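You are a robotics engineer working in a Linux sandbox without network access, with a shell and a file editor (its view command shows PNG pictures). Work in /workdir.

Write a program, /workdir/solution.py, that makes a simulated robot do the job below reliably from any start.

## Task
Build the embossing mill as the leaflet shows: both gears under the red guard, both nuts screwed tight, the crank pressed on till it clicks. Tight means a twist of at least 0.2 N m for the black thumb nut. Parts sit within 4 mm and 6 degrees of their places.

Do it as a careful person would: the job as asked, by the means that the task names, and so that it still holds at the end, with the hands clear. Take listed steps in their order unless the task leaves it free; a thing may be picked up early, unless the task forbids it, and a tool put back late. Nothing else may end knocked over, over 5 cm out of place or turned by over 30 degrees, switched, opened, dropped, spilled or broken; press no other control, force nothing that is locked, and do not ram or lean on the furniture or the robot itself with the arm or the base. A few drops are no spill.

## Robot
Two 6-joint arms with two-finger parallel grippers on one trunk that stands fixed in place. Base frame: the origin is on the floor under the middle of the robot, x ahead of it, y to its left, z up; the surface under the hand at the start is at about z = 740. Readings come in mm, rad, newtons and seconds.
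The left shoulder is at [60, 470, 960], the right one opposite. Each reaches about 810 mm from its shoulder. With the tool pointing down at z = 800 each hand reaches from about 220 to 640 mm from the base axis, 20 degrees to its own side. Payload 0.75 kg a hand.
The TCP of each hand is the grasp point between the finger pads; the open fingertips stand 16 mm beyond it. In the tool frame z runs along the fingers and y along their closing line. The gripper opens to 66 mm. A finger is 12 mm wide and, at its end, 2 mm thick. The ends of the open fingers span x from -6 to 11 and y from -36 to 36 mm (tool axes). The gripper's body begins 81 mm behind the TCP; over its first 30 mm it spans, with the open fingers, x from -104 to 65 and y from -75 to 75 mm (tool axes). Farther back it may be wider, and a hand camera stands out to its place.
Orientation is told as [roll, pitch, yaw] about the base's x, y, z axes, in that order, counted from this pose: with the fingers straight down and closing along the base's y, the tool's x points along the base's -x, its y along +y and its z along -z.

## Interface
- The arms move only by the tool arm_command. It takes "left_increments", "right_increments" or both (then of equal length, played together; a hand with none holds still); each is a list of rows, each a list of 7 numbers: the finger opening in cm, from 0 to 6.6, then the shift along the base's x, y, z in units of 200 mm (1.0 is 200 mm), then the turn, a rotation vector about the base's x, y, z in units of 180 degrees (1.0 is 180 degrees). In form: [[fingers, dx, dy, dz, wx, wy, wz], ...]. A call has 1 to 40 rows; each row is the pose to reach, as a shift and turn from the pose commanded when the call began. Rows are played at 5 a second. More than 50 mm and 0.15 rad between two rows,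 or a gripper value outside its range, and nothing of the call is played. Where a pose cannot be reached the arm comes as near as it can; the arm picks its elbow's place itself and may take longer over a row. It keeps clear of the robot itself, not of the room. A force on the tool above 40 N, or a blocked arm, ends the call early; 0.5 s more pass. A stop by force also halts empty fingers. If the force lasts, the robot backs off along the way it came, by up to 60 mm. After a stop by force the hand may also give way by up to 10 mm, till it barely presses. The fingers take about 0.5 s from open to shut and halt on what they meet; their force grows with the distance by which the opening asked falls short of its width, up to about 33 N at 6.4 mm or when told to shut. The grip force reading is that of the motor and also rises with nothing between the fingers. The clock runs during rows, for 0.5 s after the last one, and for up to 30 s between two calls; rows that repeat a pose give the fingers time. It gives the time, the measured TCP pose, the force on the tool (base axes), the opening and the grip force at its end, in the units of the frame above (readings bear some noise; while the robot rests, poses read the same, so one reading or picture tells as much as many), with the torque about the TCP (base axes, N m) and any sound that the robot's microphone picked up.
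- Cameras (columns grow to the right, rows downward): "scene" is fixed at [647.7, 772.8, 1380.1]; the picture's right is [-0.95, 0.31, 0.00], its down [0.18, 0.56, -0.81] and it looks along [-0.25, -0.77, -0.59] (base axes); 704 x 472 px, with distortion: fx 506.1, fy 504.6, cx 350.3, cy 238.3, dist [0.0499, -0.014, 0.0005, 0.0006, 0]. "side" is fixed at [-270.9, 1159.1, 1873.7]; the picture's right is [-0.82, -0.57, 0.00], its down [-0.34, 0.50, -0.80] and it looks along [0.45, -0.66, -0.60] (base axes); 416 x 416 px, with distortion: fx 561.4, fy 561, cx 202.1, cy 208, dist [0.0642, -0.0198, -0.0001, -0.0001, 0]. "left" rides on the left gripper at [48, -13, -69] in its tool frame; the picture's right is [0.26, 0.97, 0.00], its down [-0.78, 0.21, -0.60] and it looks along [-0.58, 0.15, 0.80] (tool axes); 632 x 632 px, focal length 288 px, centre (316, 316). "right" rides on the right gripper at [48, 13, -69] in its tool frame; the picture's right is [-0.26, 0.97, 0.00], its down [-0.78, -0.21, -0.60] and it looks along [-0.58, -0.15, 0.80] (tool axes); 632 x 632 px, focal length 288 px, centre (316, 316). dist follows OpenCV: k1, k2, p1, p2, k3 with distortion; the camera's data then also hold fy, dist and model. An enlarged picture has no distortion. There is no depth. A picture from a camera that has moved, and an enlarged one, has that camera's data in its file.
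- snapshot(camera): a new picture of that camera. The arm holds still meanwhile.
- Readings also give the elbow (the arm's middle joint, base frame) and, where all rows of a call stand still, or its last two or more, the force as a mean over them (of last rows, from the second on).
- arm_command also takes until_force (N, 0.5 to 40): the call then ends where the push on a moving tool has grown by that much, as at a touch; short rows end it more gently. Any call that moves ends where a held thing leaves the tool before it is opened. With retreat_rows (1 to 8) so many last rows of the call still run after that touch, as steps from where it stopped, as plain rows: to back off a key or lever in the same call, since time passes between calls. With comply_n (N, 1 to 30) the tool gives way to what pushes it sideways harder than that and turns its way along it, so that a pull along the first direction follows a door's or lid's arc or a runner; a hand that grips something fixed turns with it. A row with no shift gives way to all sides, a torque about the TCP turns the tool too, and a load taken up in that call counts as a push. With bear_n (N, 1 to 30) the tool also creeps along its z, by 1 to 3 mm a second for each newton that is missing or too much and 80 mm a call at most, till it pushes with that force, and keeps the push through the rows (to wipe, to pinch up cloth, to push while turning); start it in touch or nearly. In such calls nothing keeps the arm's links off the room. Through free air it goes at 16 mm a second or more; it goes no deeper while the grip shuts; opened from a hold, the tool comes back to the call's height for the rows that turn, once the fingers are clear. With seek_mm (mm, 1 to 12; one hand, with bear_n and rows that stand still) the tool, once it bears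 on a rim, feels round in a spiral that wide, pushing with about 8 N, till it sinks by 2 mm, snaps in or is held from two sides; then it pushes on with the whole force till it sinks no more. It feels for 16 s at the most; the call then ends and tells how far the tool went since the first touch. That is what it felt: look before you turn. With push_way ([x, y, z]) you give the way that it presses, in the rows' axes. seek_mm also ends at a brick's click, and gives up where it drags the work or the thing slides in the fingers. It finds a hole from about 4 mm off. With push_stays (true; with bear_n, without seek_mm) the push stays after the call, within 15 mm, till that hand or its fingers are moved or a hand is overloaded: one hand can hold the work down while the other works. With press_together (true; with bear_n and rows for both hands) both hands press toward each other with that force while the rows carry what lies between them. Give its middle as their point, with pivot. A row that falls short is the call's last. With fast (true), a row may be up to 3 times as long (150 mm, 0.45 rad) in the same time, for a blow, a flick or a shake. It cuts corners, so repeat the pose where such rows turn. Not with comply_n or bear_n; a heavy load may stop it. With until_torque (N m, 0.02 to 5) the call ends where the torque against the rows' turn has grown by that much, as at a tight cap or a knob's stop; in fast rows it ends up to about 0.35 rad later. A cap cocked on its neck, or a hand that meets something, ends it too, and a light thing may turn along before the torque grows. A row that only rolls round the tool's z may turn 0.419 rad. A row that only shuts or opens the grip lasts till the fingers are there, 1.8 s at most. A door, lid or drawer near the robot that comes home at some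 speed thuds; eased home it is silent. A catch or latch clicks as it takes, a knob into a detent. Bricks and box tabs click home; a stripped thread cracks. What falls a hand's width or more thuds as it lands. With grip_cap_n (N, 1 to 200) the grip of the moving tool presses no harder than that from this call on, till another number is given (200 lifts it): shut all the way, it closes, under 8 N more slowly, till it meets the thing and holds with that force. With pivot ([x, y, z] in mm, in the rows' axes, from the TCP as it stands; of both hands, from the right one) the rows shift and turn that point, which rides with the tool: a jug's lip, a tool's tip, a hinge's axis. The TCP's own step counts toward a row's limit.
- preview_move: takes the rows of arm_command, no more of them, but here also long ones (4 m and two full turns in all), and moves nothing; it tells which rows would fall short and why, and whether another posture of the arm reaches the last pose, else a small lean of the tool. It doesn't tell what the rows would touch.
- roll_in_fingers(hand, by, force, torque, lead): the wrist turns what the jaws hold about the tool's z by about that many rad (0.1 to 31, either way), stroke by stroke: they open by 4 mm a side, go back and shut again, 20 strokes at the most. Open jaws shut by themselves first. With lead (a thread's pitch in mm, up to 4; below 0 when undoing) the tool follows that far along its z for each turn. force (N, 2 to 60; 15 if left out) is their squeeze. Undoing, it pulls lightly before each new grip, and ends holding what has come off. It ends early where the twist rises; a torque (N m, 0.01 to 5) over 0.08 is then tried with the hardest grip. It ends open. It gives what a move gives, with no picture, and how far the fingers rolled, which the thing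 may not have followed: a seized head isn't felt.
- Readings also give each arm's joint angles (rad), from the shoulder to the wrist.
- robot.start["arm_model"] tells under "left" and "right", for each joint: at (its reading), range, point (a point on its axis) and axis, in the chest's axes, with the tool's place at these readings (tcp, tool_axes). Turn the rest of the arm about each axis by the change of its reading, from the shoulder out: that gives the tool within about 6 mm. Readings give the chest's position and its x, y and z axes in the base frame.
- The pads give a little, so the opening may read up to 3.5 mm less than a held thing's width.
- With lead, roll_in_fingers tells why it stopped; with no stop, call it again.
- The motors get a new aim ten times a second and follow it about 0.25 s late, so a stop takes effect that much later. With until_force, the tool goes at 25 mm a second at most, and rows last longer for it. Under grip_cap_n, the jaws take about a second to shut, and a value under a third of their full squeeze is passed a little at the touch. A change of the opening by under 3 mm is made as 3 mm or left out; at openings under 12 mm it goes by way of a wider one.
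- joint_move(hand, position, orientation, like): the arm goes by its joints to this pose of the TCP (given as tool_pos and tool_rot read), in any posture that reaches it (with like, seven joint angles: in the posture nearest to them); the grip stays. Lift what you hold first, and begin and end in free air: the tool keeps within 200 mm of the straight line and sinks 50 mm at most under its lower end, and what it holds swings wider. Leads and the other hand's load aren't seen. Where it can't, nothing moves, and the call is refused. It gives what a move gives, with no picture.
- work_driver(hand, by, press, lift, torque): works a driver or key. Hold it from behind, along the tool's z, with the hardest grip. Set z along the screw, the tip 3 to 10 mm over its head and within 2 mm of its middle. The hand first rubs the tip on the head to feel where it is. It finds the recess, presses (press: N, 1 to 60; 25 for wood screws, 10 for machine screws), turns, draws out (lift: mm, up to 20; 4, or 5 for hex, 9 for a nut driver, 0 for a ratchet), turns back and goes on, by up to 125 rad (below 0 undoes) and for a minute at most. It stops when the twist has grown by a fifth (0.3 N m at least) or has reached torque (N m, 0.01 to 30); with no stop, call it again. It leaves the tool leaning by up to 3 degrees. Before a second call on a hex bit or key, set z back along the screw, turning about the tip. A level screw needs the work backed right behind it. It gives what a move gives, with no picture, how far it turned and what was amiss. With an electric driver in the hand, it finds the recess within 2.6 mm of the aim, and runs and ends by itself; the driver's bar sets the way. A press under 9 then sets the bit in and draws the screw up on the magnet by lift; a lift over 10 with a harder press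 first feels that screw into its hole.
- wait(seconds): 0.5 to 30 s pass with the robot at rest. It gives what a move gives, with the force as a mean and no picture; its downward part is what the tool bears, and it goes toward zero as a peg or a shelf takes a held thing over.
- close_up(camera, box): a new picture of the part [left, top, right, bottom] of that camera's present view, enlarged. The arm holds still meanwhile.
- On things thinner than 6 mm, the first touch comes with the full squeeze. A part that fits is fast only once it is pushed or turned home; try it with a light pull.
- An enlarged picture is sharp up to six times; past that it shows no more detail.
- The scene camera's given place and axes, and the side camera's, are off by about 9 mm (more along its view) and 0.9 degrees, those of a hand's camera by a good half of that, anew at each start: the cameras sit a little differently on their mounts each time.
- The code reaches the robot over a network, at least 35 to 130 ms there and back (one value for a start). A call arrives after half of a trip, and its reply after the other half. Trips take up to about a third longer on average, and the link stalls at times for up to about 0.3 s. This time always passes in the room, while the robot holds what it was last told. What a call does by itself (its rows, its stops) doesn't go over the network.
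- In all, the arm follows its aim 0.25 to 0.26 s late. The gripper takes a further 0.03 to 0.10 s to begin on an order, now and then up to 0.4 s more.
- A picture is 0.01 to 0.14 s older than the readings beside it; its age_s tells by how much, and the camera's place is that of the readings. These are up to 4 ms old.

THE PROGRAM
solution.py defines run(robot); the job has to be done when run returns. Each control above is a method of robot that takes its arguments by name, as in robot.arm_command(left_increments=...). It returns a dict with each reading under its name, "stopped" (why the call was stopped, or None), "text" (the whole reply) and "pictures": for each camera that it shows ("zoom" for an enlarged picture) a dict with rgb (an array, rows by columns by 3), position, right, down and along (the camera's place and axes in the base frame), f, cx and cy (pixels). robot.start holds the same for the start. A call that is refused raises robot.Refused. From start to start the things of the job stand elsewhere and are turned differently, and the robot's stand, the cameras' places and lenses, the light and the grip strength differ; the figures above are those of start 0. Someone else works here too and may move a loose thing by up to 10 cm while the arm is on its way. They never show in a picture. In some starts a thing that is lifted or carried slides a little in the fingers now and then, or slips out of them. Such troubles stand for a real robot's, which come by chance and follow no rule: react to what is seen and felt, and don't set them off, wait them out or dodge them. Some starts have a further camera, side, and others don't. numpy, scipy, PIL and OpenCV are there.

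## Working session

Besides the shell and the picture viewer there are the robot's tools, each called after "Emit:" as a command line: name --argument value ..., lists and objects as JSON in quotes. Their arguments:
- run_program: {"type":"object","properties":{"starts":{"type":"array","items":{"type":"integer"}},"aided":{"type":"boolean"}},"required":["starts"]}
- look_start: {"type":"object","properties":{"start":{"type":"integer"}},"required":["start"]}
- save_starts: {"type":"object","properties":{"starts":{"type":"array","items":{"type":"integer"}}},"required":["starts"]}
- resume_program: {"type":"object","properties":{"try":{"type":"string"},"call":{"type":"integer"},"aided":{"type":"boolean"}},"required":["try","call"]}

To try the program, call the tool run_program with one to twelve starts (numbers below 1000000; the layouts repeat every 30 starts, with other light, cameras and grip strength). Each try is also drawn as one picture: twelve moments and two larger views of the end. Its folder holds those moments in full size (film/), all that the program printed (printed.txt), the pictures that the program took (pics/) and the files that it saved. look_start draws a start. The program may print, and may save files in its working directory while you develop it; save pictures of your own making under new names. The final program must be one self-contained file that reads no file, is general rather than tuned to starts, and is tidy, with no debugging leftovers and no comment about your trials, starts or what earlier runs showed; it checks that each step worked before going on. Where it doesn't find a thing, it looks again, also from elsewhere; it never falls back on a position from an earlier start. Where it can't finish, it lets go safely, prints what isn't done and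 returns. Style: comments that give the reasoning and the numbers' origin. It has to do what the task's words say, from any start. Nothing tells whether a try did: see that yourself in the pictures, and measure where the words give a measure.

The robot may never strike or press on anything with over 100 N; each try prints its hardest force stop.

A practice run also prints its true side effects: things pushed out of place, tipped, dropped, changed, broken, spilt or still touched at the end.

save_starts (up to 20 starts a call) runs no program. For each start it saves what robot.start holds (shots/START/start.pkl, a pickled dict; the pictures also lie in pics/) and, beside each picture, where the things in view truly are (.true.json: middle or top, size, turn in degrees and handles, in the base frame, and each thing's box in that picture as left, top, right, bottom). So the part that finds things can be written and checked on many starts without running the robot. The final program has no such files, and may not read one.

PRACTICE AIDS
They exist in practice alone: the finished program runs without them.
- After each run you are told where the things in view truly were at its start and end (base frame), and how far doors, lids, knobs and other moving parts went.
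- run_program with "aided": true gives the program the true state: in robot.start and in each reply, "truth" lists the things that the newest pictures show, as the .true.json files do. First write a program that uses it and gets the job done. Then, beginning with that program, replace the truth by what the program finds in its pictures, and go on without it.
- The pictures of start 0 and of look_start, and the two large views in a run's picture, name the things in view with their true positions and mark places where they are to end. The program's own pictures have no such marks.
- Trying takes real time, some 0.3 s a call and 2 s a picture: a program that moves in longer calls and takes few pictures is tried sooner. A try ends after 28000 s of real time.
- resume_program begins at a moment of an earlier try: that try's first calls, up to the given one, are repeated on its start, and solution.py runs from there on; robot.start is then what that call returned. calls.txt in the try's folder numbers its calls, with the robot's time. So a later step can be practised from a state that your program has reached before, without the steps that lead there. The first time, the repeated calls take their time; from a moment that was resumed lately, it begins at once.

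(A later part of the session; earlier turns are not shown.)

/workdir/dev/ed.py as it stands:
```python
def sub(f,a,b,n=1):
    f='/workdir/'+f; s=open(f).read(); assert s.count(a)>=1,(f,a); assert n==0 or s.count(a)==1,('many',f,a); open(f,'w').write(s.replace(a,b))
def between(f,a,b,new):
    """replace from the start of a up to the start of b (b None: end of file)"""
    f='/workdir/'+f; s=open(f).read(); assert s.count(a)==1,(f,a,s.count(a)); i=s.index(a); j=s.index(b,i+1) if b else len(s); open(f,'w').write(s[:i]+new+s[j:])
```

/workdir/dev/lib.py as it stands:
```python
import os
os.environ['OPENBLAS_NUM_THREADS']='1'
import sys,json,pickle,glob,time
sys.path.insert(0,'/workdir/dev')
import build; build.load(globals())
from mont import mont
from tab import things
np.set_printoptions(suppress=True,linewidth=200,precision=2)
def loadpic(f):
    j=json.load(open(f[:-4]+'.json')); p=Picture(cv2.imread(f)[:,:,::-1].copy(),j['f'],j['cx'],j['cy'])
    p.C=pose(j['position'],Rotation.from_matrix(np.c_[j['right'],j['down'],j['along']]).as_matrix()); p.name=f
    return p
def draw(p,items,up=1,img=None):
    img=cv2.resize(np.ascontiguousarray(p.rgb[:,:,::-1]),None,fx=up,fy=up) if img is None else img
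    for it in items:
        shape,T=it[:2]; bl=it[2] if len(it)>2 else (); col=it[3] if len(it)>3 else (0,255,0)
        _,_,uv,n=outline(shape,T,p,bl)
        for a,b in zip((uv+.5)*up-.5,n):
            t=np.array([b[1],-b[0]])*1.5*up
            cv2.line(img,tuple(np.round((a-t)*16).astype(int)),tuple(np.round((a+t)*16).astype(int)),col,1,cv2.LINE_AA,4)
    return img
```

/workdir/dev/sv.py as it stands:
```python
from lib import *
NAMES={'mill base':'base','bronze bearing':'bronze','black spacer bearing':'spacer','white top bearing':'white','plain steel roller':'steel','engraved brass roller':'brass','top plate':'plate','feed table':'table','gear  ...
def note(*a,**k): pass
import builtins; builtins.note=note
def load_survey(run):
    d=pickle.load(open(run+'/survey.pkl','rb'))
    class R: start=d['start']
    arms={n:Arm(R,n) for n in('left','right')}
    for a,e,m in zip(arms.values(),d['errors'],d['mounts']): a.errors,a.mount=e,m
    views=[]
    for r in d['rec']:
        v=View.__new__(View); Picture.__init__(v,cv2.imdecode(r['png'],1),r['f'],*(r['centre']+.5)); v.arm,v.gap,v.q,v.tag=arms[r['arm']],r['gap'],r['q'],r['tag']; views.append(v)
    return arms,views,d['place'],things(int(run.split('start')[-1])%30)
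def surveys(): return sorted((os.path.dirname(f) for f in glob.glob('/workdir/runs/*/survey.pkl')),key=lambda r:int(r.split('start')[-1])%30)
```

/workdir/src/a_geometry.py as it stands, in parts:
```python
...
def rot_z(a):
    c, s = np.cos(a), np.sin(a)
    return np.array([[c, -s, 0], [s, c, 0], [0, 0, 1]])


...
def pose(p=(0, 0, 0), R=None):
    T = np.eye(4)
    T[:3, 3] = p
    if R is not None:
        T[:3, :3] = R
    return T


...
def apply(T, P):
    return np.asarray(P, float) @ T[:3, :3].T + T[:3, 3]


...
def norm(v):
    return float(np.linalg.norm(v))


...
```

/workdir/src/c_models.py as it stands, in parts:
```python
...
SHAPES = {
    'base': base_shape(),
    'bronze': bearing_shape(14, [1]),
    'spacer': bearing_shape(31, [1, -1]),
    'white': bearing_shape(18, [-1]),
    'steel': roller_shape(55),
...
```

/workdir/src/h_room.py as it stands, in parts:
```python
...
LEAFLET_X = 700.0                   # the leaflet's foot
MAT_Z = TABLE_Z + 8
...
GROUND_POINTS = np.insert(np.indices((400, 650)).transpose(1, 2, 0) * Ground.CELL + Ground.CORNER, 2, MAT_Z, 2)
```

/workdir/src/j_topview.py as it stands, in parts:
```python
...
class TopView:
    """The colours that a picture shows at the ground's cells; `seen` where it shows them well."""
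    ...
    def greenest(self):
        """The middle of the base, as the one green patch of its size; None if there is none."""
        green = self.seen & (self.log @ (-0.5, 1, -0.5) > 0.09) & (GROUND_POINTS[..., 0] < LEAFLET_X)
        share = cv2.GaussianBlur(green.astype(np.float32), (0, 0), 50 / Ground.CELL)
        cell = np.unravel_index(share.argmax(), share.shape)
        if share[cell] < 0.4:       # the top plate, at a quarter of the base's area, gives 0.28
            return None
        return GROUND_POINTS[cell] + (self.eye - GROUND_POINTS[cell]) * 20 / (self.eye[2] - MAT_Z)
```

Emit:
run_program --starts '[34,36,37,38,39,40,42,43,44,46,47,49]'

```text
start 34: the program ran to its end; ended at 51 s after 74 calls; force stops 0; side effects: none; picture: runs/028_start34/film.png
truly, at the start (base frame, mm): mill base middle [470.0, -26.0, 798.0], turned -65.0 degrees; bronze bearing middle [432.0, 142.0, 755.0], turned -48.0 degrees; bronze bearing middle [513.0, 125.0, 752.0], turned 146.0 degrees; black spacer bearing middle [387.0, 188.0, 750.0], turned 50.0 degrees; black spacer bearing middle [528.0, 402.0, 760.0], turned -47.0 degrees; white top bearing middle [466.0, 248.0, 757.0], turned -37.0 degrees; white top bearing middle [543.0, 316.0, 757.0], turned -55.0 degrees; plain steel roller middle [456.0, -251.0, 769.0], turned 179.0 degrees; engraved brass roller middle [523.0, -261.0, 769.0], turned 179.0 degrees; top plate middle [611.0, -244.0, 760.0], turned -91.0 degrees; feed table middle [727.0, 284.0, 760.0], turned 11.0 degrees; feed table middle [580.0, 235.0, 778.0], turned -83.0 degrees; gear guard middle [687.0, 214.0, 754.0], turned 155.0 degrees; black thumb nut middle [465.0, 375.0, 755.0], turned 130.0 degrees;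 black thumb nut middle [490.0, 191.0, 755.0], turned -48.0 degrees; crank middle [608.0, -374.0, 758.0], turned -1.0 degrees
truly, at the end (base frame, mm): mill base middle [470.0, -26.0, 798.0], turned -65.0 degrees; bronze bearing middle [432.0, 142.0, 755.0], turned -48.0 degrees; bronze bearing middle [513.0, 125.0, 752.0], turned 146.0 degrees; black spacer bearing middle [387.0, 188.0, 750.0], turned 50.0 degrees; black spacer bearing middle [528.0, 402.0, 760.0], turned -47.0 degrees; white top bearing middle [466.0, 248.0, 757.0], turned -37.0 degrees; white top bearing middle [543.0, 316.0, 757.0], turned -55.0 degrees; plain steel roller middle [456.0, -251.0, 769.0], turned 179.0 degrees; engraved brass roller middle [523.0, -261.0, 769.0], turned 179.0 degrees; top plate middle [611.0, -244.0, 760.0], turned -91.0 degrees; feed table middle [727.0, 284.0, 760.0], turned 11.0 degrees; feed table middle [580.0, 235.0, 778.0], turned -83.0 degrees; gear guard middle [687.0, 214.0, 754.0], turned 155.0 degrees; black thumb nut middle [465.0, 375.0, 755.0], turned 130.0 degrees; black thumb nut middle [490.0, 191.0, 755.0], turned -48.0 degrees; crank middle [608.0, -374.0, 758.0], turned -1.0 degrees

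start 36: the program ran to its end; ended at 57 s after 80 calls; force stops 0; side effects: none; picture: runs/028_start36/film.png
truly, at the start (base frame, mm): mill base middle [605.0, -41.0, 798.0], turned 99.0 degrees; bronze bearing middle [424.0, 162.0, 755.0], turned -40.0 degrees; bronze bearing middle [521.0, 150.0, 755.0], turned 103.0 degrees; black spacer bearing middle [457.0, 263.0, 763.0], turned 128.0 degrees; black spacer bearing middle [635.0, 116.0, 750.0], turned 87.0 degrees; white top bearing middle [322.0, 132.0, 749.0], turned -117.0 degrees; white top bearing middle [561.0, 212.0, 757.0], turned 176.0 degrees; plain steel roller middle [437.0, -302.0, 769.0], turned -170.0 degrees; engraved brass roller middle [504.0, -299.0, 769.0], turned -170.0 degrees; top plate middle [587.0, -265.0, 760.0], turned -80.0 degrees; feed table middle [719.0, 272.0, 760.0], turned -154.0 degrees; feed table middle [584.0, 270.0, 778.0], turned 176.0 degrees; gear guard middle [625.0, 197.0, 797.0], turned -27.0 degrees; black thumb nut middle [439.0, 328.0, 755.0], turned -80.0 degrees; black thumb nut middle [544.0, 386.0, 755.0], turned -16.0 degrees; crank middle [609.0, -394.0, 758.0], turned 10.0 degrees
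truly, at the end (base frame, mm): mill base middle [605.0, -41.0, 798.0], turned 99.0 degrees; bronze bearing middle [424.0, 162.0, 755.0], turned -40.0 degrees; bronze bearing middle [521.0, 150.0, 755.0], turned 103.0 degrees; black spacer bearing middle [457.0, 263.0, 763.0], turned 128.0 degrees; black spacer bearing middle [635.0, 116.0, 750.0], turned 87.0 degrees; white top bearing middle [322.0, 132.0, 749.0], turned -117.0 degrees; white top bearing middle [561.0, 212.0, 757.0], turned 176.0 degrees; plain steel roller middle [437.0, -302.0, 769.0], turned -170.0 degrees; engraved brass roller middle [504.0, -299.0, 769.0], turned -170.0 degrees; top plate middle [587.0, -265.0, 760.0], turned -80.0 degrees; feed table middle [719.0, 272.0, 760.0], turned -154.0 degrees; feed table middle [584.0, 270.0, 778.0], turned 176.0 degrees; gear guard middle [625.0, 197.0, 797.0], turned -27.0 degrees; black thumb nut middle [439.0, 328.0, 755.0], turned -80.0 degrees; black thumb nut middle [544.0, 386.0, 755.0], turned -16.0 degrees; crank middle [609.0, -394.0, 758.0], turned 10.0 degrees

start 37: the program ran to its end; ended at 51 s after 79 calls; force stops 0; side effects: none; picture: runs/028_start37/film.png
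truly, at the start (base frame, mm): mill base middle [554.0, 9.0, 798.0], turned 146.0 degrees; bronze bearing middle [316.0, 127.0, 747.0], turned 70.0 degrees; bronze bearing middle [542.0, 323.0, 755.0], turned -77.0 degrees; black spacer bearing middle [461.0, 186.0, 763.0], turned 142.0 degrees; black spacer bearing middle [552.0, 404.0, 760.0], turned 37.0 degrees; white top bearing middle [482.0, 311.0, 757.0], turned 3.0 degrees; white top bearing middle [571.0, 193.0, 757.0], turned -179.0 degrees; plain steel roller middle [467.0, -241.0, 769.0], turned 173.0 degrees; engraved brass roller middle [532.0, -259.0, 769.0], turned 173.0 degrees; top plate middle [621.0, -251.0, 760.0], turned -98.0 degrees; feed table middle [725.0, 364.0, 755.0], turned 81.0 degrees; feed table middle [677.0, 295.0, 778.0], turned 173.0 degrees; gear guard middle [640.0, 169.0, 797.0], turned -88.0 degrees; black thumb nut middle [483.0, 386.0, 755.0], turned -141.0 degrees; black thumb nut middle [591.0, 348.0, 755.0], turned 19.0 degrees; crank middle [603.0, -381.0, 758.0], turned -7.0 degrees
truly, at the end (base frame, mm): mill base middle [554.0, 9.0, 798.0], turned 146.0 degrees; bronze bearing middle [316.0, 127.0, 747.0], turned 70.0 degrees; bronze bearing middle [542.0, 323.0, 755.0], turned -77.0 degrees; black spacer bearing middle [461.0, 186.0, 763.0], turned 142.0 degrees; black spacer bearing middle [552.0, 404.0, 760.0], turned 37.0 degrees; white top bearing middle [482.0, 311.0, 757.0], turned 3.0 degrees; white top bearing middle [571.0, 193.0, 757.0], turned -179.0 degrees; plain steel roller middle [467.0, -241.0, 769.0], turned 173.0 degrees; engraved brass roller middle [532.0, -259.0, 769.0], turned 173.0 degrees; top plate middle [621.0, -251.0, 760.0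], turned -98.0 degrees; feed table middle [725.0, 364.0, 755.0], turned 81.0 degrees; feed table middle [677.0, 295.0, 778.0], turned 173.0 degrees; gear guard middle [640.0, 169.0, 797.0], turned -88.0 degrees; black thumb nut middle [483.0, 386.0, 755.0], turned -141.0 degrees; black thumb nut middle [591.0, 348.0, 755.0], turned 19.0 degrees; crank middle [603.0, -381.0, 758.0], turned -7.0 degrees

start 38: the program ran to its end; ended at 46 s after 77 calls; force stops 0; side effects: none; picture: runs/028_start38/film.png
truly, at the start (base frame, mm): mill base middle [406.0, 3.0, 798.0], turned 56.0 degrees; bronze bearing middle [305.0, 250.0, 747.0], turned 41.0 degrees; bronze bearing middle [478.0, 209.0, 755.0], turned -173.0 degrees; black spacer bearing middle [389.0, 275.0, 763.0], turned -82.0 degrees; black spacer bearing middle [532.0, 209.0, 763.0], turned 1.0 degrees; white top bearing middle [298.0, 138.0, 749.0], turned -93.0 degrees; white top bearing middle [447.0, 139.0, 757.0], turned -138.0 degrees; plain steel roller middle [401.0, -286.0, 769.0], turned -179.0 degrees; engraved brass roller middle [468.0, -293.0, 769.0], turned -179.0 degrees; top plate middle [555.0, -272.0, 760.0], turned -89.0 degrees; feed table middle [546.0, 439.0, 755.0], turned 10.0 degrees; feed table middle [518.0, 308.0, 778.0], turned -75.0 degrees; gear guard middle [592.0, 217.0, 765.0], turned 105.0 degrees; black thumb nut middle [411.0, 382.0, 755.0], turned -70.0 degrees; black thumb nut middle [473.0, 388.0, 755.0], turned -113.0 degrees; crank middle [557.0, -403.0, 758.0], turned 1.0 degrees
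truly, at the end (base frame, mm): mill base middle [406.0, 3.0, 798.0], turned 56.0 degrees; bronze bearing middle [305.0, 250.0, 747.0], turned 41.0 degrees; bronze bearing middle [478.0, 209.0, 755.0], turned -173.0 degrees; black spacer bearing middle [389.0, 275.0, 763.0], turned -82.0 degrees; black spacer bearing middle [532.0, 209.0, 763.0], turned 1.0 degrees; white top bearing middle [298.0, 138.0, 749.0], turned -93.0 degrees; white top bearing middle [447.0, 139.0, 757.0], turned -138.0 degrees; plain steel roller middle [401.0, -286.0, 769.0], turned -179.0 degrees; engraved brass roller middle [468.0, -293.0, 769.0], turned -179.0 degrees; top plate middle [555.0, -272.0, 760.0], turned -89.0 degrees; feed table middle [546.0, 439.0, 755.0], turned 10.0 degrees; feed table middle [518.0, 308.0, 778.0], turned -75.0 degrees; gear guard middle [592.0, 217.0, 765.0], turned 105.0 degrees; black thumb nut middle [411.0, 382.0, 755.0], turned -70.0 degrees; black thumb nut middle [473.0, 388.0, 755.0], turned -113.0 degrees; crank middle [557.0, -403.0, 758.0], turned 1.0 degrees

start 39: the program ran to its end; ended at 46 s after 80 calls; force stops 0; side effects: none; picture: runs/028_start39/film.png
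truly, at the start (base frame, mm): mill base middle [528.0, -142.0, 798.0], turned 73.0 degrees; bronze bearing middle [429.0, 53.0, 755.0], turned -21.0 degrees; bronze bearing middle [610.0, 121.0, 755.0], turned -155.0 degrees; black spacer bearing middle [392.0, 267.0, 763.0], turned 23.0 degrees; black spacer bearing middle [479.0, 119.0, 763.0], turned 11.0 degrees; white top bearing middle [388.0, 169.0, 757.0], turned 153.0 degrees; white top bearing middle [507.0, 166.0, 757.0], turned 125.0 degrees; plain steel roller middle [406.0, -399.0, 769.0], turned -173.0 degrees; engraved brass roller middle [474.0, -400.0, 769.0], turned -173.0 degrees; top plate middle [558.0, -370.0, 760.0], turned -83.0 degrees; feed table middle [680.0, 233.0, 760.0], turned -22.0 degrees; feed table middle [499.0, 304.0, 770.0], turned 175.0 degrees; gear guard middle [570.0, 106.0, 797.0], turned 176.0 degrees; black thumb nut middle [308.0, 167.0, 747.0], turned -174.0 degrees; black thumb nut middle [508.0, 64.0, 755.0], turned 172.0 degrees; crank middle [573.0, -500.0, 758.0], turned 7.0 degrees
truly, at the end (base frame, mm): mill base middle [528.0, -142.0, 798.0], turned 73.0 degrees; bronze bearing middle [429.0, 53.0, 755.0], turned -21.0 degrees; bronze bearing middle [610.0, 121.0, 755.0], turned -155.0 degrees; black spacer bearing middle [392.0, 267.0, 763.0], turned 23.0 degrees; black spacer bearing middle [479.0, 119.0, 763.0], turned 11.0 degrees; white top bearing middle [388.0, 169.0, 757.0], turned 153.0 degrees; white top bearing middle [507.0, 166.0, 757.0], turned 125.0 degrees; plain steel roller middle [406.0, -399.0, 769.0], turned -173.0 degrees; engraved brass roller middle [474.0, -400.0, 769.0], turned -173.0 degrees; top plate middle [558.0,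 -370.0, 760.0], turned -83.0 degrees; feed table middle [680.0, 233.0, 760.0], turned -22.0 degrees; feed table middle [499.0, 304.0, 770.0], turned 175.0 degrees; gear guard middle [570.0, 106.0, 797.0], turned 176.0 degrees; black thumb nut middle [308.0, 167.0, 747.0], turned -174.0 degrees; black thumb nut middle [508.0, 64.0, 755.0], turned 172.0 degrees; crank middle [573.0, -500.0, 758.0], turned 7.0 degrees

start 40: the program ran to its end; ended at 52 s after 73 calls; force stops 0; side effects: none; picture: runs/028_start40/film.png
truly, at the start (base frame, mm): mill base middle [562.0, -46.0, 798.0], turned 80.0 degrees; bronze bearing middle [419.0, 150.0, 755.0], turned 23.0 degrees; bronze bearing middle [553.0, 179.0, 755.0], turned -22.0 degrees; black spacer bearing middle [342.0, 134.0, 755.0], turned 34.0 degrees; black spacer bearing middle [564.0, 121.0, 760.0], turned 147.0 degrees; white top bearing middle [426.0, 234.0, 757.0], turned 22.0 degrees; white top bearing middle [542.0, 379.0, 757.0], turned 37.0 degrees; plain steel roller middle [471.0, -259.0, 769.0], turned 179.0 degrees; engraved brass roller middle [538.0, -269.0, 769.0], turned 179.0 degrees; top plate middle [626.0, -252.0, 760.0], turned -91.0 degrees; feed table middle [656.0, 442.0, 755.0], turned -173.0 degrees; feed table middle [669.0, 225.0, 778.0], turned -153.0 degrees; gear guard middle [515.0, 246.0, 797.0], turned 116.0 degrees; black thumb nut middle [364.0, 238.0, 747.0], turned 165.0 degrees; black thumb nut middle [573.0, 256.0, 755.0], turned -79.0 degrees; crank middle [622.0, -383.0, 758.0], turned -1.0 degrees
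truly, at the end (base frame, mm): mill base middle [562.0, -46.0, 798.0], turned 80.0 degrees; bronze bearing middle [419.0, 150.0, 755.0], turned 23.0 degrees; bronze bearing middle [553.0, 179.0, 755.0], turned -22.0 degrees; black spacer bearing middle [342.0, 134.0, 755.0], turned 34.0 degrees; black spacer bearing middle [564.0, 121.0, 760.0], turned 147.0 degrees; white top bearing middle [426.0, 234.0, 757.0], turned 22.0 degrees; white top bearing middle [542.0, 379.0, 757.0], turned 37.0 degrees; plain steel roller middle [471.0, -259.0, 769.0], turned 179.0 degrees; engraved brass roller middle [538.0, -269.0, 769.0], turned 179.0 degrees; top plate middle [626.0, -252.0, 760.0], turned -91.0 degrees; feed table middle [656.0, 442.0, 755.0], turned -173.0 degrees; feed table middle [669.0, 225.0, 778.0], turned -153.0 degrees; gear guard middle [515.0, 246.0, 797.0], turned 116.0 degrees; black thumb nut middle [364.0, 238.0, 747.0], turned 165.0 degrees; black thumb nut middle [573.0, 256.0, 755.0], turned -79.0 degrees; crank middle [622.0, -383.0, 758.0], turned -1.0 degrees

start 42: the program ran to its end; ended at 52 s after 72 calls; force stops 0; side effects: none; picture: runs/028_start42/film.png
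truly, at the start (base frame, mm): mill base middle [619.0, -111.0, 798.0], turned 1.0 degrees; bronze bearing middle [461.0, 86.0, 755.0], turned 93.0 degrees; bronze bearing middle [605.0, 160.0, 755.0], turned -161.0 degrees; black spacer bearing middle [359.0, 109.0, 755.0], turned -13.0 degrees; black spacer bearing middle [568.0, 293.0, 763.0], turned -25.0 degrees; white top bearing middle [487.0, 251.0, 757.0], turned -6.0 degrees; white top bearing middle [544.0, 347.0, 756.0], turned 153.0 degrees; plain steel roller middle [484.0, -304.0, 769.0], turned 175.0 degrees; engraved brass roller middle [550.0, -319.0, 769.0], turned 175.0 degrees; top plate middle [638.0, -307.0, 760.0], turned -95.0 degrees; feed table middle [647.0, 380.0, 755.0], turned 0.0 degrees; feed table middle [763.0, 282.0, 755.0], turned -81.0 degrees; gear guard middle [573.0, 235.0, 797.0], turned 0.0 degrees; black thumb nut middle [414.0, 79.0, 747.0], turned 123.0 degrees; black thumb nut middle [629.0, 257.0, 755.0], turned -107.0 degrees; crank middle [626.0, -437.0, 758.0], turned -5.0 degrees
truly, at the end (base frame, mm): mill base middle [619.0, -111.0, 798.0], turned 1.0 degrees; bronze bearing middle [461.0, 86.0, 755.0], turned 93.0 degrees; bronze bearing middle [605.0, 160.0, 755.0], turned -161.0 degrees; black spacer bearing middle [359.0, 109.0, 755.0], turned -13.0 degrees; black spacer bearing middle [568.0, 293.0, 763.0], turned -25.0 degrees; white top bearing middle [487.0, 251.0, 757.0], turned -6.0 degrees; white top bearing middle [544.0, 347.0, 756.0], turned 153.0 degrees; plain steel roller middle [484.0, -304.0, 769.0], turned 175.0 degrees; engraved brass roller middle [550.0, -319.0, 769.0], turned 175.0 degrees; top plate middle [638.0, -307.0, 760.0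], turned -95.0 degrees; feed table middle [647.0, 380.0, 755.0], turned 0.0 degrees; feed table middle [763.0, 282.0, 755.0], turned -81.0 degrees; gear guard middle [573.0, 235.0, 797.0], turned 0.0 degrees; black thumb nut middle [414.0, 79.0, 747.0], turned 123.0 degrees; black thumb nut middle [629.0, 257.0, 755.0], turned -107.0 degrees; crank middle [626.0, -437.0, 758.0], turned -5.0 degrees

start 43: the program ran to its end; ended at 71 s after 85 calls; force stops 0; side effects: none; picture: runs/028_start43/film.png
truly, at the start (base frame, mm): mill base middle [541.0, -10.0, 798.0], turned -118.0 degrees; bronze bearing middle [458.0, 290.0, 755.0], turned -59.0 degrees; bronze bearing middle [553.0, 380.0, 755.0], turned 15.0 degrees; black spacer bearing middle [374.0, 143.0, 755.0], turned 74.0 degrees; black spacer bearing middle [562.0, 198.0, 763.0], turned -174.0 degrees; white top bearing middle [404.0, 212.0, 754.0], turned 85.0 degrees; white top bearing middle [518.0, 216.0, 757.0], turned -113.0 degrees; plain steel roller middle [430.0, -258.0, 769.0], turned -175.0 degrees; engraved brass roller middle [497.0, -261.0, 769.0], turned -175.0 degrees; top plate middle [582.0, -235.0, 760.0], turned -85.0 degrees; feed table middle [525.0, 294.0, 778.0], turned 1.0 degrees; feed table middle [661.0, 276.0, 778.0], turned -88.0 degrees; gear guard middle [627.0, 122.0, 754.0], turned 68.0 degrees; black thumb nut middle [465.0, 338.0, 755.0], turned -142.0 degrees; black thumb nut middle [598.0, 350.0, 755.0], turned -43.0 degrees; crank middle [593.0, -365.0, 758.0], turned 5.0 degrees
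truly, at the end (base frame, mm): mill base middle [541.0, -10.0, 798.0], turned -118.0 degrees; bronze bearing middle [458.0, 290.0, 755.0], turned -59.0 degrees; bronze bearing middle [553.0, 380.0, 755.0], turned 15.0 degrees; black spacer bearing middle [374.0, 143.0, 755.0], turned 74.0 degrees; black spacer bearing middle [562.0, 198.0, 763.0], turned -174.0 degrees; white top bearing middle [404.0, 212.0, 754.0], turned 85.0 degrees; white top bearing middle [518.0, 216.0, 757.0], turned -113.0 degrees; plain steel roller middle [430.0, -258.0, 769.0], turned -175.0 degrees; engraved brass roller middle [497.0, -261.0, 769.0], turned -175.0 degrees; top plate middle [582.0, -235.0, 760.0], turned -85.0 degrees; feed table middle [525.0, 294.0, 778.0], turned 1.0 degrees; feed table middle [661.0, 276.0, 778.0], turned -88.0 degrees; gear guard middle [627.0, 122.0, 754.0], turned 68.0 degrees; black thumb nut middle [465.0, 338.0, 755.0], turned -142.0 degrees; black thumb nut middle [598.0, 350.0, 755.0], turned -43.0 degrees; crank middle [593.0, -365.0, 758.0], turned 5.0 degrees

start 44: the program ran to its end; ended at 68 s after 83 calls; force stops 0; side effects: none; picture: runs/028_start44/film.png
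truly, at the start (base frame, mm): mill base middle [576.0, -35.0, 798.0], turned 90.0 degrees; bronze bearing middle [310.0, 191.0, 747.0], turned -9.0 degrees; bronze bearing middle [549.0, 148.0, 755.0], turned -95.0 degrees; black spacer bearing middle [473.0, 200.0, 763.0], turned -17.0 degrees; black spacer bearing middle [561.0, 282.0, 763.0], turned -99.0 degrees; white top bearing middle [487.0, 352.0, 757.0], turned -77.0 degrees; white top bearing middle [568.0, 367.0, 757.0], turned 147.0 degrees; plain steel roller middle [464.0, -234.0, 769.0], turned 174.0 degrees; engraved brass roller middle [529.0, -250.0, 769.0], turned 174.0 degrees; top plate middle [618.0, -240.0, 760.0], turned -96.0 degrees; feed table middle [632.0, 350.0, 778.0], turned -90.0 degrees; feed table middle [667.0, 261.0, 778.0], turned -9.0 degrees; gear guard middle [605.0, 81.0, 759.0], turned 90.0 degrees; black thumb nut middle [365.0, 190.0, 747.0], turned -17.0 degrees; black thumb nut middle [505.0, 301.0, 755.0], turned 163.0 degrees; crank middle [603.0, -371.0, 758.0], turned -6.0 degrees
truly, at the end (base frame, mm): mill base middle [576.0, -35.0, 798.0], turned 90.0 degrees; bronze bearing middle [310.0, 191.0, 747.0], turned -9.0 degrees; bronze bearing middle [549.0, 148.0, 755.0], turned -95.0 degrees; black spacer bearing middle [473.0, 200.0, 763.0], turned -17.0 degrees; black spacer bearing middle [561.0, 282.0, 763.0], turned -99.0 degrees; white top bearing middle [487.0, 352.0, 757.0], turned -77.0 degrees; white top bearing middle [568.0, 367.0, 757.0], turned 147.0 degrees; plain steel roller middle [464.0, -234.0, 769.0], turned 174.0 degrees; engraved brass roller middle [529.0, -250.0, 769.0], turned 174.0 degrees; top plate middle [618.0, -240.0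, 760.0], turned -96.0 degrees; feed table middle [632.0, 350.0, 778.0], turned -90.0 degrees; feed table middle [667.0, 261.0, 778.0], turned -9.0 degrees; gear guard middle [605.0, 81.0, 759.0], turned 90.0 degrees; black thumb nut middle [365.0, 190.0, 747.0], turned -17.0 degrees; black thumb nut middle [505.0, 301.0, 755.0], turned 163.0 degrees; crank middle [603.0, -371.0, 758.0], turned -6.0 degrees

start 46: the program ran to its end; ended at 74 s after 87 calls; force stops 0; side effects: none; picture: runs/028_start46/film.png
truly, at the start (base frame, mm): mill base middle [454.0, -20.0, 798.0], turned -173.0 degrees; bronze bearing middle [436.0, 143.0, 755.0], turned 15.0 degrees; bronze bearing middle [577.0, 203.0, 755.0], turned 67.0 degrees; black spacer bearing middle [317.0, 168.0, 755.0], turned -155.0 degrees; black spacer bearing middle [540.0, 272.0, 763.0], turned 155.0 degrees; white top bearing middle [449.0, 336.0, 757.0], turned 129.0 degrees; white top bearing middle [561.0, 328.0, 757.0], turned -121.0 degrees; plain steel roller middle [465.0, -227.0, 769.0], turned 172.0 degrees; engraved brass roller middle [530.0, -246.0, 769.0], turned 172.0 degrees; top plate middle [619.0, -240.0, 760.0], turned -98.0 degrees; feed table middle [515.0, 453.0, 755.0], turned -21.0 degrees; feed table middle [669.0, 352.0, 778.0], turned -140.0 degrees; gear guard middle [590.0, 155.0, 765.0], turned -103.0 degrees; black thumb nut middle [341.0, 234.0, 747.0], turned 40.0 degrees; black thumb nut middle [580.0, 126.0, 751.0], turned 134.0 degrees; crank middle [599.0, -369.0, 758.0], turned -8.0 degrees
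truly, at the end (base frame, mm): mill base middle [454.0, -20.0, 798.0], turned -173.0 degrees; bronze bearing middle [436.0, 143.0, 755.0], turned 15.0 degrees; bronze bearing middle [577.0, 203.0, 755.0], turned 67.0 degrees; black spacer bearing middle [317.0, 168.0, 755.0], turned -155.0 degrees; black spacer bearing middle [540.0, 272.0, 763.0], turned 155.0 degrees; white top bearing middle [449.0, 336.0, 757.0], turned 129.0 degrees; white top bearing middle [561.0, 328.0, 757.0], turned -121.0 degrees; plain steel roller middle [465.0, -227.0, 769.0], turned 172.0 degrees; engraved brass roller middle [530.0, -246.0, 769.0], turned 172.0 degrees; top plate middle [619.0, -240.0, 760.0], turned -98.0 degrees; feed table middle [515.0, 453.0, 755.0], turned -21.0 degrees; feed table middle [669.0, 352.0, 778.0], turned -140.0 degrees; gear guard middle [590.0, 155.0, 765.0], turned -103.0 degrees; black thumb nut middle [341.0, 234.0, 747.0], turned 40.0 degrees; black thumb nut middle [580.0, 126.0, 751.0], turned 134.0 degrees; crank middle [599.0, -369.0, 758.0], turned -8.0 degrees

start 47: the program ran to its end; ended at 78 s after 85 calls; force stops 0; side effects: none; picture: runs/028_start47/film.png
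truly, at the start (base frame, mm): mill base middle [458.0, -11.0, 798.0], turned 92.0 degrees; bronze bearing middle [457.0, 311.0, 755.0], turned 50.0 degrees; bronze bearing middle [566.0, 201.0, 755.0], turned 99.0 degrees; black spacer bearing middle [405.0, 137.0, 760.0], turned 67.0 degrees; black spacer bearing middle [619.0, 169.0, 763.0], turned -86.0 degrees; white top bearing middle [330.0, 212.0, 749.0], turned -39.0 degrees; white top bearing middle [544.0, 275.0, 757.0], turned 8.0 degrees; plain steel roller middle [444.0, -311.0, 769.0], turned -168.0 degrees; engraved brass roller middle [511.0, -307.0, 769.0], turned -168.0 degrees; top plate middle [593.0, -270.0, 760.0], turned -78.0 degrees; feed table middle [665.0, 345.0, 778.0], turned 80.0 degrees; feed table middle [637.0, 256.0, 778.0], turned -89.0 degrees; gear guard middle [507.0, 149.0, 797.0], turned -12.0 degrees; black thumb nut middle [420.0, 193.0, 755.0], turned 157.0 degrees; black thumb nut middle [528.0, 392.0, 755.0], turned -84.0 degrees; crank middle [618.0, -399.0, 758.0], turned 12.0 degrees
truly, at the end (base frame, mm): mill base middle [458.0, -11.0, 798.0], turned 92.0 degrees; bronze bearing middle [457.0, 311.0, 755.0], turned 50.0 degrees; bronze bearing middle [566.0, 201.0, 755.0], turned 99.0 degrees; black spacer bearing middle [405.0, 137.0, 760.0], turned 67.0 degrees; black spacer bearing middle [619.0, 169.0, 763.0], turned -86.0 degrees; white top bearing middle [330.0, 212.0, 749.0], turned -39.0 degrees; white top bearing middle [544.0, 275.0, 757.0], turned 8.0 degrees; plain steel roller middle [444.0, -311.0, 769.0], turned -168.0 degrees; engraved brass roller middle [511.0, -307.0, 769.0], turned -168.0 degrees; top plate middle [593.0, -270.0,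 760.0], turned -78.0 degrees; feed table middle [665.0, 345.0, 778.0], turned 80.0 degrees; feed table middle [637.0, 256.0, 778.0], turned -89.0 degrees; gear guard middle [507.0, 149.0, 797.0], turned -12.0 degrees; black thumb nut middle [420.0, 193.0, 755.0], turned 157.0 degrees; black thumb nut middle [528.0, 392.0, 755.0], turned -84.0 degrees; crank middle [618.0, -399.0, 758.0], turned 12.0 degrees

start 49: the program ran to its end; ended at 75 s after 86 calls; force stops 0; side effects: none; picture: runs/028_start49/film.png
truly, at the start (base frame, mm): mill base middle [470.0, -129.0, 798.0], turned -20.0 degrees; bronze bearing middle [404.0, 72.0, 753.0], turned 90.0 degrees; bronze bearing middle [566.0, 126.0, 755.0], turned 35.0 degrees; black spacer bearing middle [316.0, 63.0, 755.0], turned -4.0 degrees; black spacer bearing middle [563.0, 26.0, 760.0], turned 3.0 degrees; white top bearing middle [462.0, 115.0, 757.0], turned 40.0 degrees; white top bearing middle [507.0, 20.0, 750.0], turned -74.0 degrees; plain steel roller middle [427.0, -379.0, 769.0], turned 175.0 degrees; engraved brass roller middle [493.0, -394.0, 769.0], turned 175.0 degrees; top plate middle [581.0, -383.0, 760.0], turned -95.0 degrees; feed table middle [641.0, 84.0, 778.0], turned 56.0 degrees; feed table middle [714.0, 176.0, 760.0], turned -168.0 degrees; gear guard middle [549.0, 183.0, 797.0], turned -123.0 degrees; black thumb nut middle [373.0, 131.0, 747.0], turned 67.0 degrees; black thumb nut middle [678.0, 248.0, 751.0], turned -170.0 degrees; crank middle [568.0, -514.0, 758.0], turned -5.0 degrees
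truly, at the end (base frame, mm): mill base middle [470.0, -129.0, 798.0], turned -20.0 degrees; bronze bearing middle [404.0, 72.0, 753.0], turned 90.0 degrees; bronze bearing middle [566.0, 126.0, 755.0], turned 35.0 degrees; black spacer bearing middle [316.0, 63.0, 755.0], turned -4.0 degrees; black spacer bearing middle [563.0, 26.0, 760.0], turned 3.0 degrees; white top bearing middle [462.0, 115.0, 757.0], turned 40.0 degrees; white top bearing middle [507.0, 20.0, 750.0], turned -74.0 degrees; plain steel roller middle [427.0, -379.0, 769.0], turned 175.0 degrees; engraved brass roller middle [493.0, -394.0, 769.0], turned 175.0 degrees; top plate middle [581.0, -383.0, 760.0], turned -95.0 degrees; feed table middle [641.0, 84.0, 778.0], turned 56.0 degrees; feed table middle [714.0, 176.0, 760.0], turned -168.0 degrees; gear guard middle [549.0, 183.0, 797.0], turned -123.0 degrees; black thumb nut middle [373.0, 131.0, 747.0], turned 67.0 degrees; black thumb nut middle [678.0, 248.0, 751.0], turned -170.0 degrees; crank middle [568.0, -514.0, 758.0], turned -5.0 degrees
```

```bash
cd /workdir && for r in runs/028_*; do echo -n "${r#runs/028_} "; grep -E "BASE|cpu|Error|Trace" $r/log.txt | cut -d' ' -f2- | cut -c1-120 | tr '\n' ';'; grep -E " base " $r/log.txt | awk '{print $3}' | sort | head -1 | tr '\n' ' '; grep surprise $r/log.txt | awk '{print $3}' | sort -n | tail -1; done; python3 -c "
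import numpy; numpy.show_config()" | grep -i -E "name|threads" | head -5
```

```text
start34 cpu 1.27 ;BASE [470.6 -28.8 -64.9] [474.2 -35.1] -65.0 50.5 ;0.67 10.65
start36 cpu 2.35 ;cpu 2.5 ;cpu 1.43 ;BASE [602.8 -32.1  99.0] [603.4 -31.1] 99.0 57.1 ;0.08 10.31
start37 cpu 2.28 ;cpu 2.27 ;cpu 1.35 ;BASE [542.5  13.4 145.6] [545.7  14.6] 146.0 51.2 ;0.08 15.55
start38 cpu 1.45 ;BASE [417.4  10.6  56.3] [411.4  11.4] 57.0 46.0 ;0.73 11.61
start39 cpu 1.16 ;BASE [ 536.4 -129.0   72.6] [ 530.9 -132.4] 73.0 45.7 ;0.72 13.1
start40 cpu 1.46 ;BASE [562.7 -33.5  79.6] [563.7 -36.2] 80.0 51.4 ;0.69 18.02
start42 cpu 2.22 ;cpu 1.55 ;BASE [ 630.9 -110.6    1.0] [ 629.0 -110.8] 1.0 51.4 ;0.24 7.91
start43 cpu 2.52 ;cpu 2.74 ;cpu 2.62 ;cpu 2.85 ;cpu 2.21 ;cpu 2.18 ;cpu 1.05 ;BASE [ 550.0  -28.3 -119.3] [536.3 -18.8] -118.0 71.0 ;0.03 11.01
start44 cpu 2.43 ;cpu 2.54 ;cpu 2.81 ;cpu 2.59 ;cpu 1.39 ;BASE [576.1 -29.1  90.0] [576.0 -25.0] 90.0 67.7 ;0.06 7.0
start46 cpu 2.45 ;cpu 2.73 ;cpu 2.68 ;cpu 3.14 ;cpu 2.44 ;cpu 2.41 ;cpu 2.1 ;cpu 2.29 ;BASE [ 333.9 -481.4    0.0] [444.1 -21.2] -173.0 73.4 ;0.04 start47 cpu 2.48 ;cpu 2.67 ;cpu 3.0 ;cpu 2.8 ;cpu 2.21 ;cpu 2.23 ;cpu 2.29 ;cpu 2.16 ;BASE [ 305.4 -542.5    0.0] [457.7  -1.0] 92.0 77.9 ;0.04 start49 cpu 2.72 ;cpu 2.52 ;cpu 2.19 ;cpu 2.75 ;cpu 2.49 ;cpu 2.43 ;cpu 2.47 ;cpu 2.14 ;BASE [ 335.8 -634.1    0.0] [ 479.4 -132.4] -20.0 74.5 ;0.04       "name": "gcc",
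      "name": "cython",
      "name": "gcc",
      "name": "scipy-openblas",
      "openblas configuration": "OpenBLAS 0.3.30  USE64BITINT DYNAMIC_ARCH NO_AFFINITY Haswell MAX_THREADS=64",
numpy/__config__.py:155: UserWarning: Install `pyyaml` for better output
  warnings.warn("Install `pyyaml` for better output", stacklevel=1)
```

```bash
cd /workdir && python3 - <<'E'
import sys; sys.path.insert(0,'dev')
from ed import *
sub('src/j_topview.py',"green = self.seen & (self.log @ (-0.5, 1, -0.5) > 0.09) & (GROUND_POINTS[..., 0] < LEAFLET_X)",
"""red, green, blue = self.log.transpose(2, 0, 1)
        green = self.seen & (green > red + 0.06) & (green > blue) & (GROUND_POINTS[..., 0] < LEAFLET_X)""")
E
cat > dev/sv2.py <<'E'
from sv import *
for r in surveys():
    arms,views,place,T=load_survey(r); b=[t for t in T if 'base' in t['name']][0]; out=[]
    for a in arms.values(): a.errors=np.zeros(11)
    for v in views:
        if v.tag[0]=='wide':
            g=TopView(v).greenest(); out.append('-' if g is None else int(norm(g[:2]-b['centre'][:2])))
    t=TopView(views[0]); print(r[-7:],out,np.exp(np.median(t.log[t.seen],0)).round())
E
cd dev; python3 sv2.py
```

```text
_start2 [7, 35, 85, '-', 6, 12, 41, '-'] [172. 140.  98.]
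_start3 [29, 22, 22, '-', 10, 5, '-', '-'] [210. 166. 111.]
start34 [15, 13, 39, '-', 8, 16, '-', '-'] [171. 140.  96.]
start36 [19, '-', 19, '-', 21, 17, 18, 27] [140. 115.  79.]
start37 [9, 19, 5, '-', 8, 16, 4, '-'] [152. 118.  78.]
start38 [23, 16, '-', '-', 14, 18, '-', '-'] [162. 133.  94.]
start39 ['-', '-', 60, '-', 35, 10, 12, 31] [175. 145. 101.]
start40 [37, 58, 31, '-', 16, 17, 22, '-'] [174. 143.  99.]
start11 [5, 33, 32, '-', 2, 18, 21, 46] [156. 125.  86.]
start42 [62, '-', 50, '-', 28, 14, 30, 40] [154. 117.  79.]
start43 [17, 42, 59, '-', 31, 21, 28, 41] [143. 115.  75.]
start44 [28, 43, 20, '-', 17, 8, 27, 39] [178. 139.  89.]
start46 [2, 16, 47, '-', 3, 11, 300, 294] [156. 124.  83.]
start47 [8, 17, 321, 317, 12, 21, 62, '-'] [190. 162. 113.]
start49 [50, '-', 48, '-', 20, 11, '-', 40] [166. 147. 103.]
```

```bash
cd /workdir && cat > dev/sv3.py <<'E'
from sv import *
S={}
for r in surveys():
    if r[-2:] in('46','47','49'): continue
    arms,views,place,T=load_survey(r); b=[t for t in T if 'base' in t['name']][0]
    off=np.r_[apply(pose((*place[:2],0),rot_z(place[2])),SHAPES['base'].middle)[:2]-b['centre'][:2],0]
    for v in views:
        if v.tag[0]!='wide': continue
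        t=TopView(v); G=GROUND_POINTS; area=t.seen&(G[...,0]>200)&(G[...,0]<660)&(abs(G[...,1])<520); L=t.log
        rb=L[...,0]-L[...,2]; wood=area&(rb>.4); w=np.median(L[wood],0); D=L-w; F=np.stack([D[...,1],D[...,0]-D[...,1],D[...,2]-D[...,1]],-1)
        S.setdefault('wood',[]).append(F[wood][::50]); m=area&(rb<.25)&(D[...,1]>-.6)&(D[...,1]<.2)&(D[...,0]-D[...,1]>-.28); S.setdefault('mat',[]).append(F[m][::20]); S.setdefault('matmed',[]).append(np.median(F[m],0)[None])
        for th in T:
            p=np.array(th['centre'])+off; k=NAMES[th['name']]; p0=p+(p-t.eye)*(p[2]-MAT_Z)/(t.eye[2]-p[2]); m=t.seen&(np.linalg.norm(G[...,:2]-p0[:2],axis=-1)<8)
            if m.sum()>35: S.setdefault(k,[]).append(np.median(F[m],0)[None])
for k,v in S.items():
    v=np.vstack(v); print(f'{k:7s}',len(v),*[np.percentile(v[:,i],[2,15,50,85,98]) for i in range(3)])
E
cd dev; python3 sv3.py
```

```text
wood    72573 [-0.72 -0.17 -0.    0.11  0.2 ] [-0.06 -0.02 -0.    0.02  0.07] [-0.08 -0.03  0.01  0.05  0.13]
mat     49261 [-0.5  -0.26 -0.1  -0.    0.06] [-0.28 -0.26 -0.25 -0.23 -0.16] [0.29 0.37 0.39 0.4  0.42]
matmed  96 [-0.2  -0.16 -0.1  -0.03 -0.01] [-0.27 -0.26 -0.25 -0.24 -0.24] [0.38 0.38 0.39 0.4  0.4 ]
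spacer  83 [-1.6  -1.32 -0.98 -0.69 -0.21] [-0.23 -0.19 -0.18 -0.14 -0.01] [0.05 0.31 0.36 0.37 0.39]
nut     88 [-1.36 -0.97 -0.74 -0.32 -0.06] [-0.26 -0.2  -0.18 -0.14  0.08] [0.04 0.33 0.35 0.38 0.4 ]
bronze  88 [-0.88 -0.63 -0.26 -0.04  0.16] [-0.27 -0.05  0.09  0.16  0.36] [-0.7  -0.51 -0.34  0.01  0.4 ]
guard   48 [-1.65 -1.4  -0.93 -0.67 -0.41] [0.46 0.64 0.84 0.94 1.02] [0.1  0.19 0.23 0.29 0.32]
base    57 [-0.98 -0.67 -0.37 -0.21 -0.01] [-0.75 -0.6  -0.53 -0.47 -0.24] [0.19 0.27 0.31 0.32 0.33]
white   80 [-0.28  0.22  0.42  0.51  0.55] [-0.27 -0.22 -0.19 -0.17 -0.1 ] [0.15 0.3  0.31 0.34 0.42]
table   66 [-0.42  0.04  0.34  0.54  0.68] [-0.26 -0.24 -0.19 -0.17 -0.01] [0.07 0.31 0.35 0.4  0.42]
brass   40 [-0.21 -0.16 -0.02  0.12  0.25] [-0.07 -0.05 -0.01  0.02  0.03] [-0.27 -0.24 -0.2  -0.08 -0.  ]
steel   40 [-0.32 -0.24 -0.06  0.39  0.54] [-0.23 -0.21 -0.17 -0.14 -0.13] [0.26 0.3  0.33 0.36 0.39]
crank   36 [-0.86 -0.72 -0.57 -0.43 -0.35] [-0.27 -0.26 -0.25 -0.23 -0.19] [0.33 0.37 0.39 0.39 0.41]
plate   36 [-0.32 -0.28 -0.22 -0.11 -0.03] [-0.6  -0.58 -0.52 -0.47 -0.4 ] [0.29 0.29 0.3  0.31 0.32]
```

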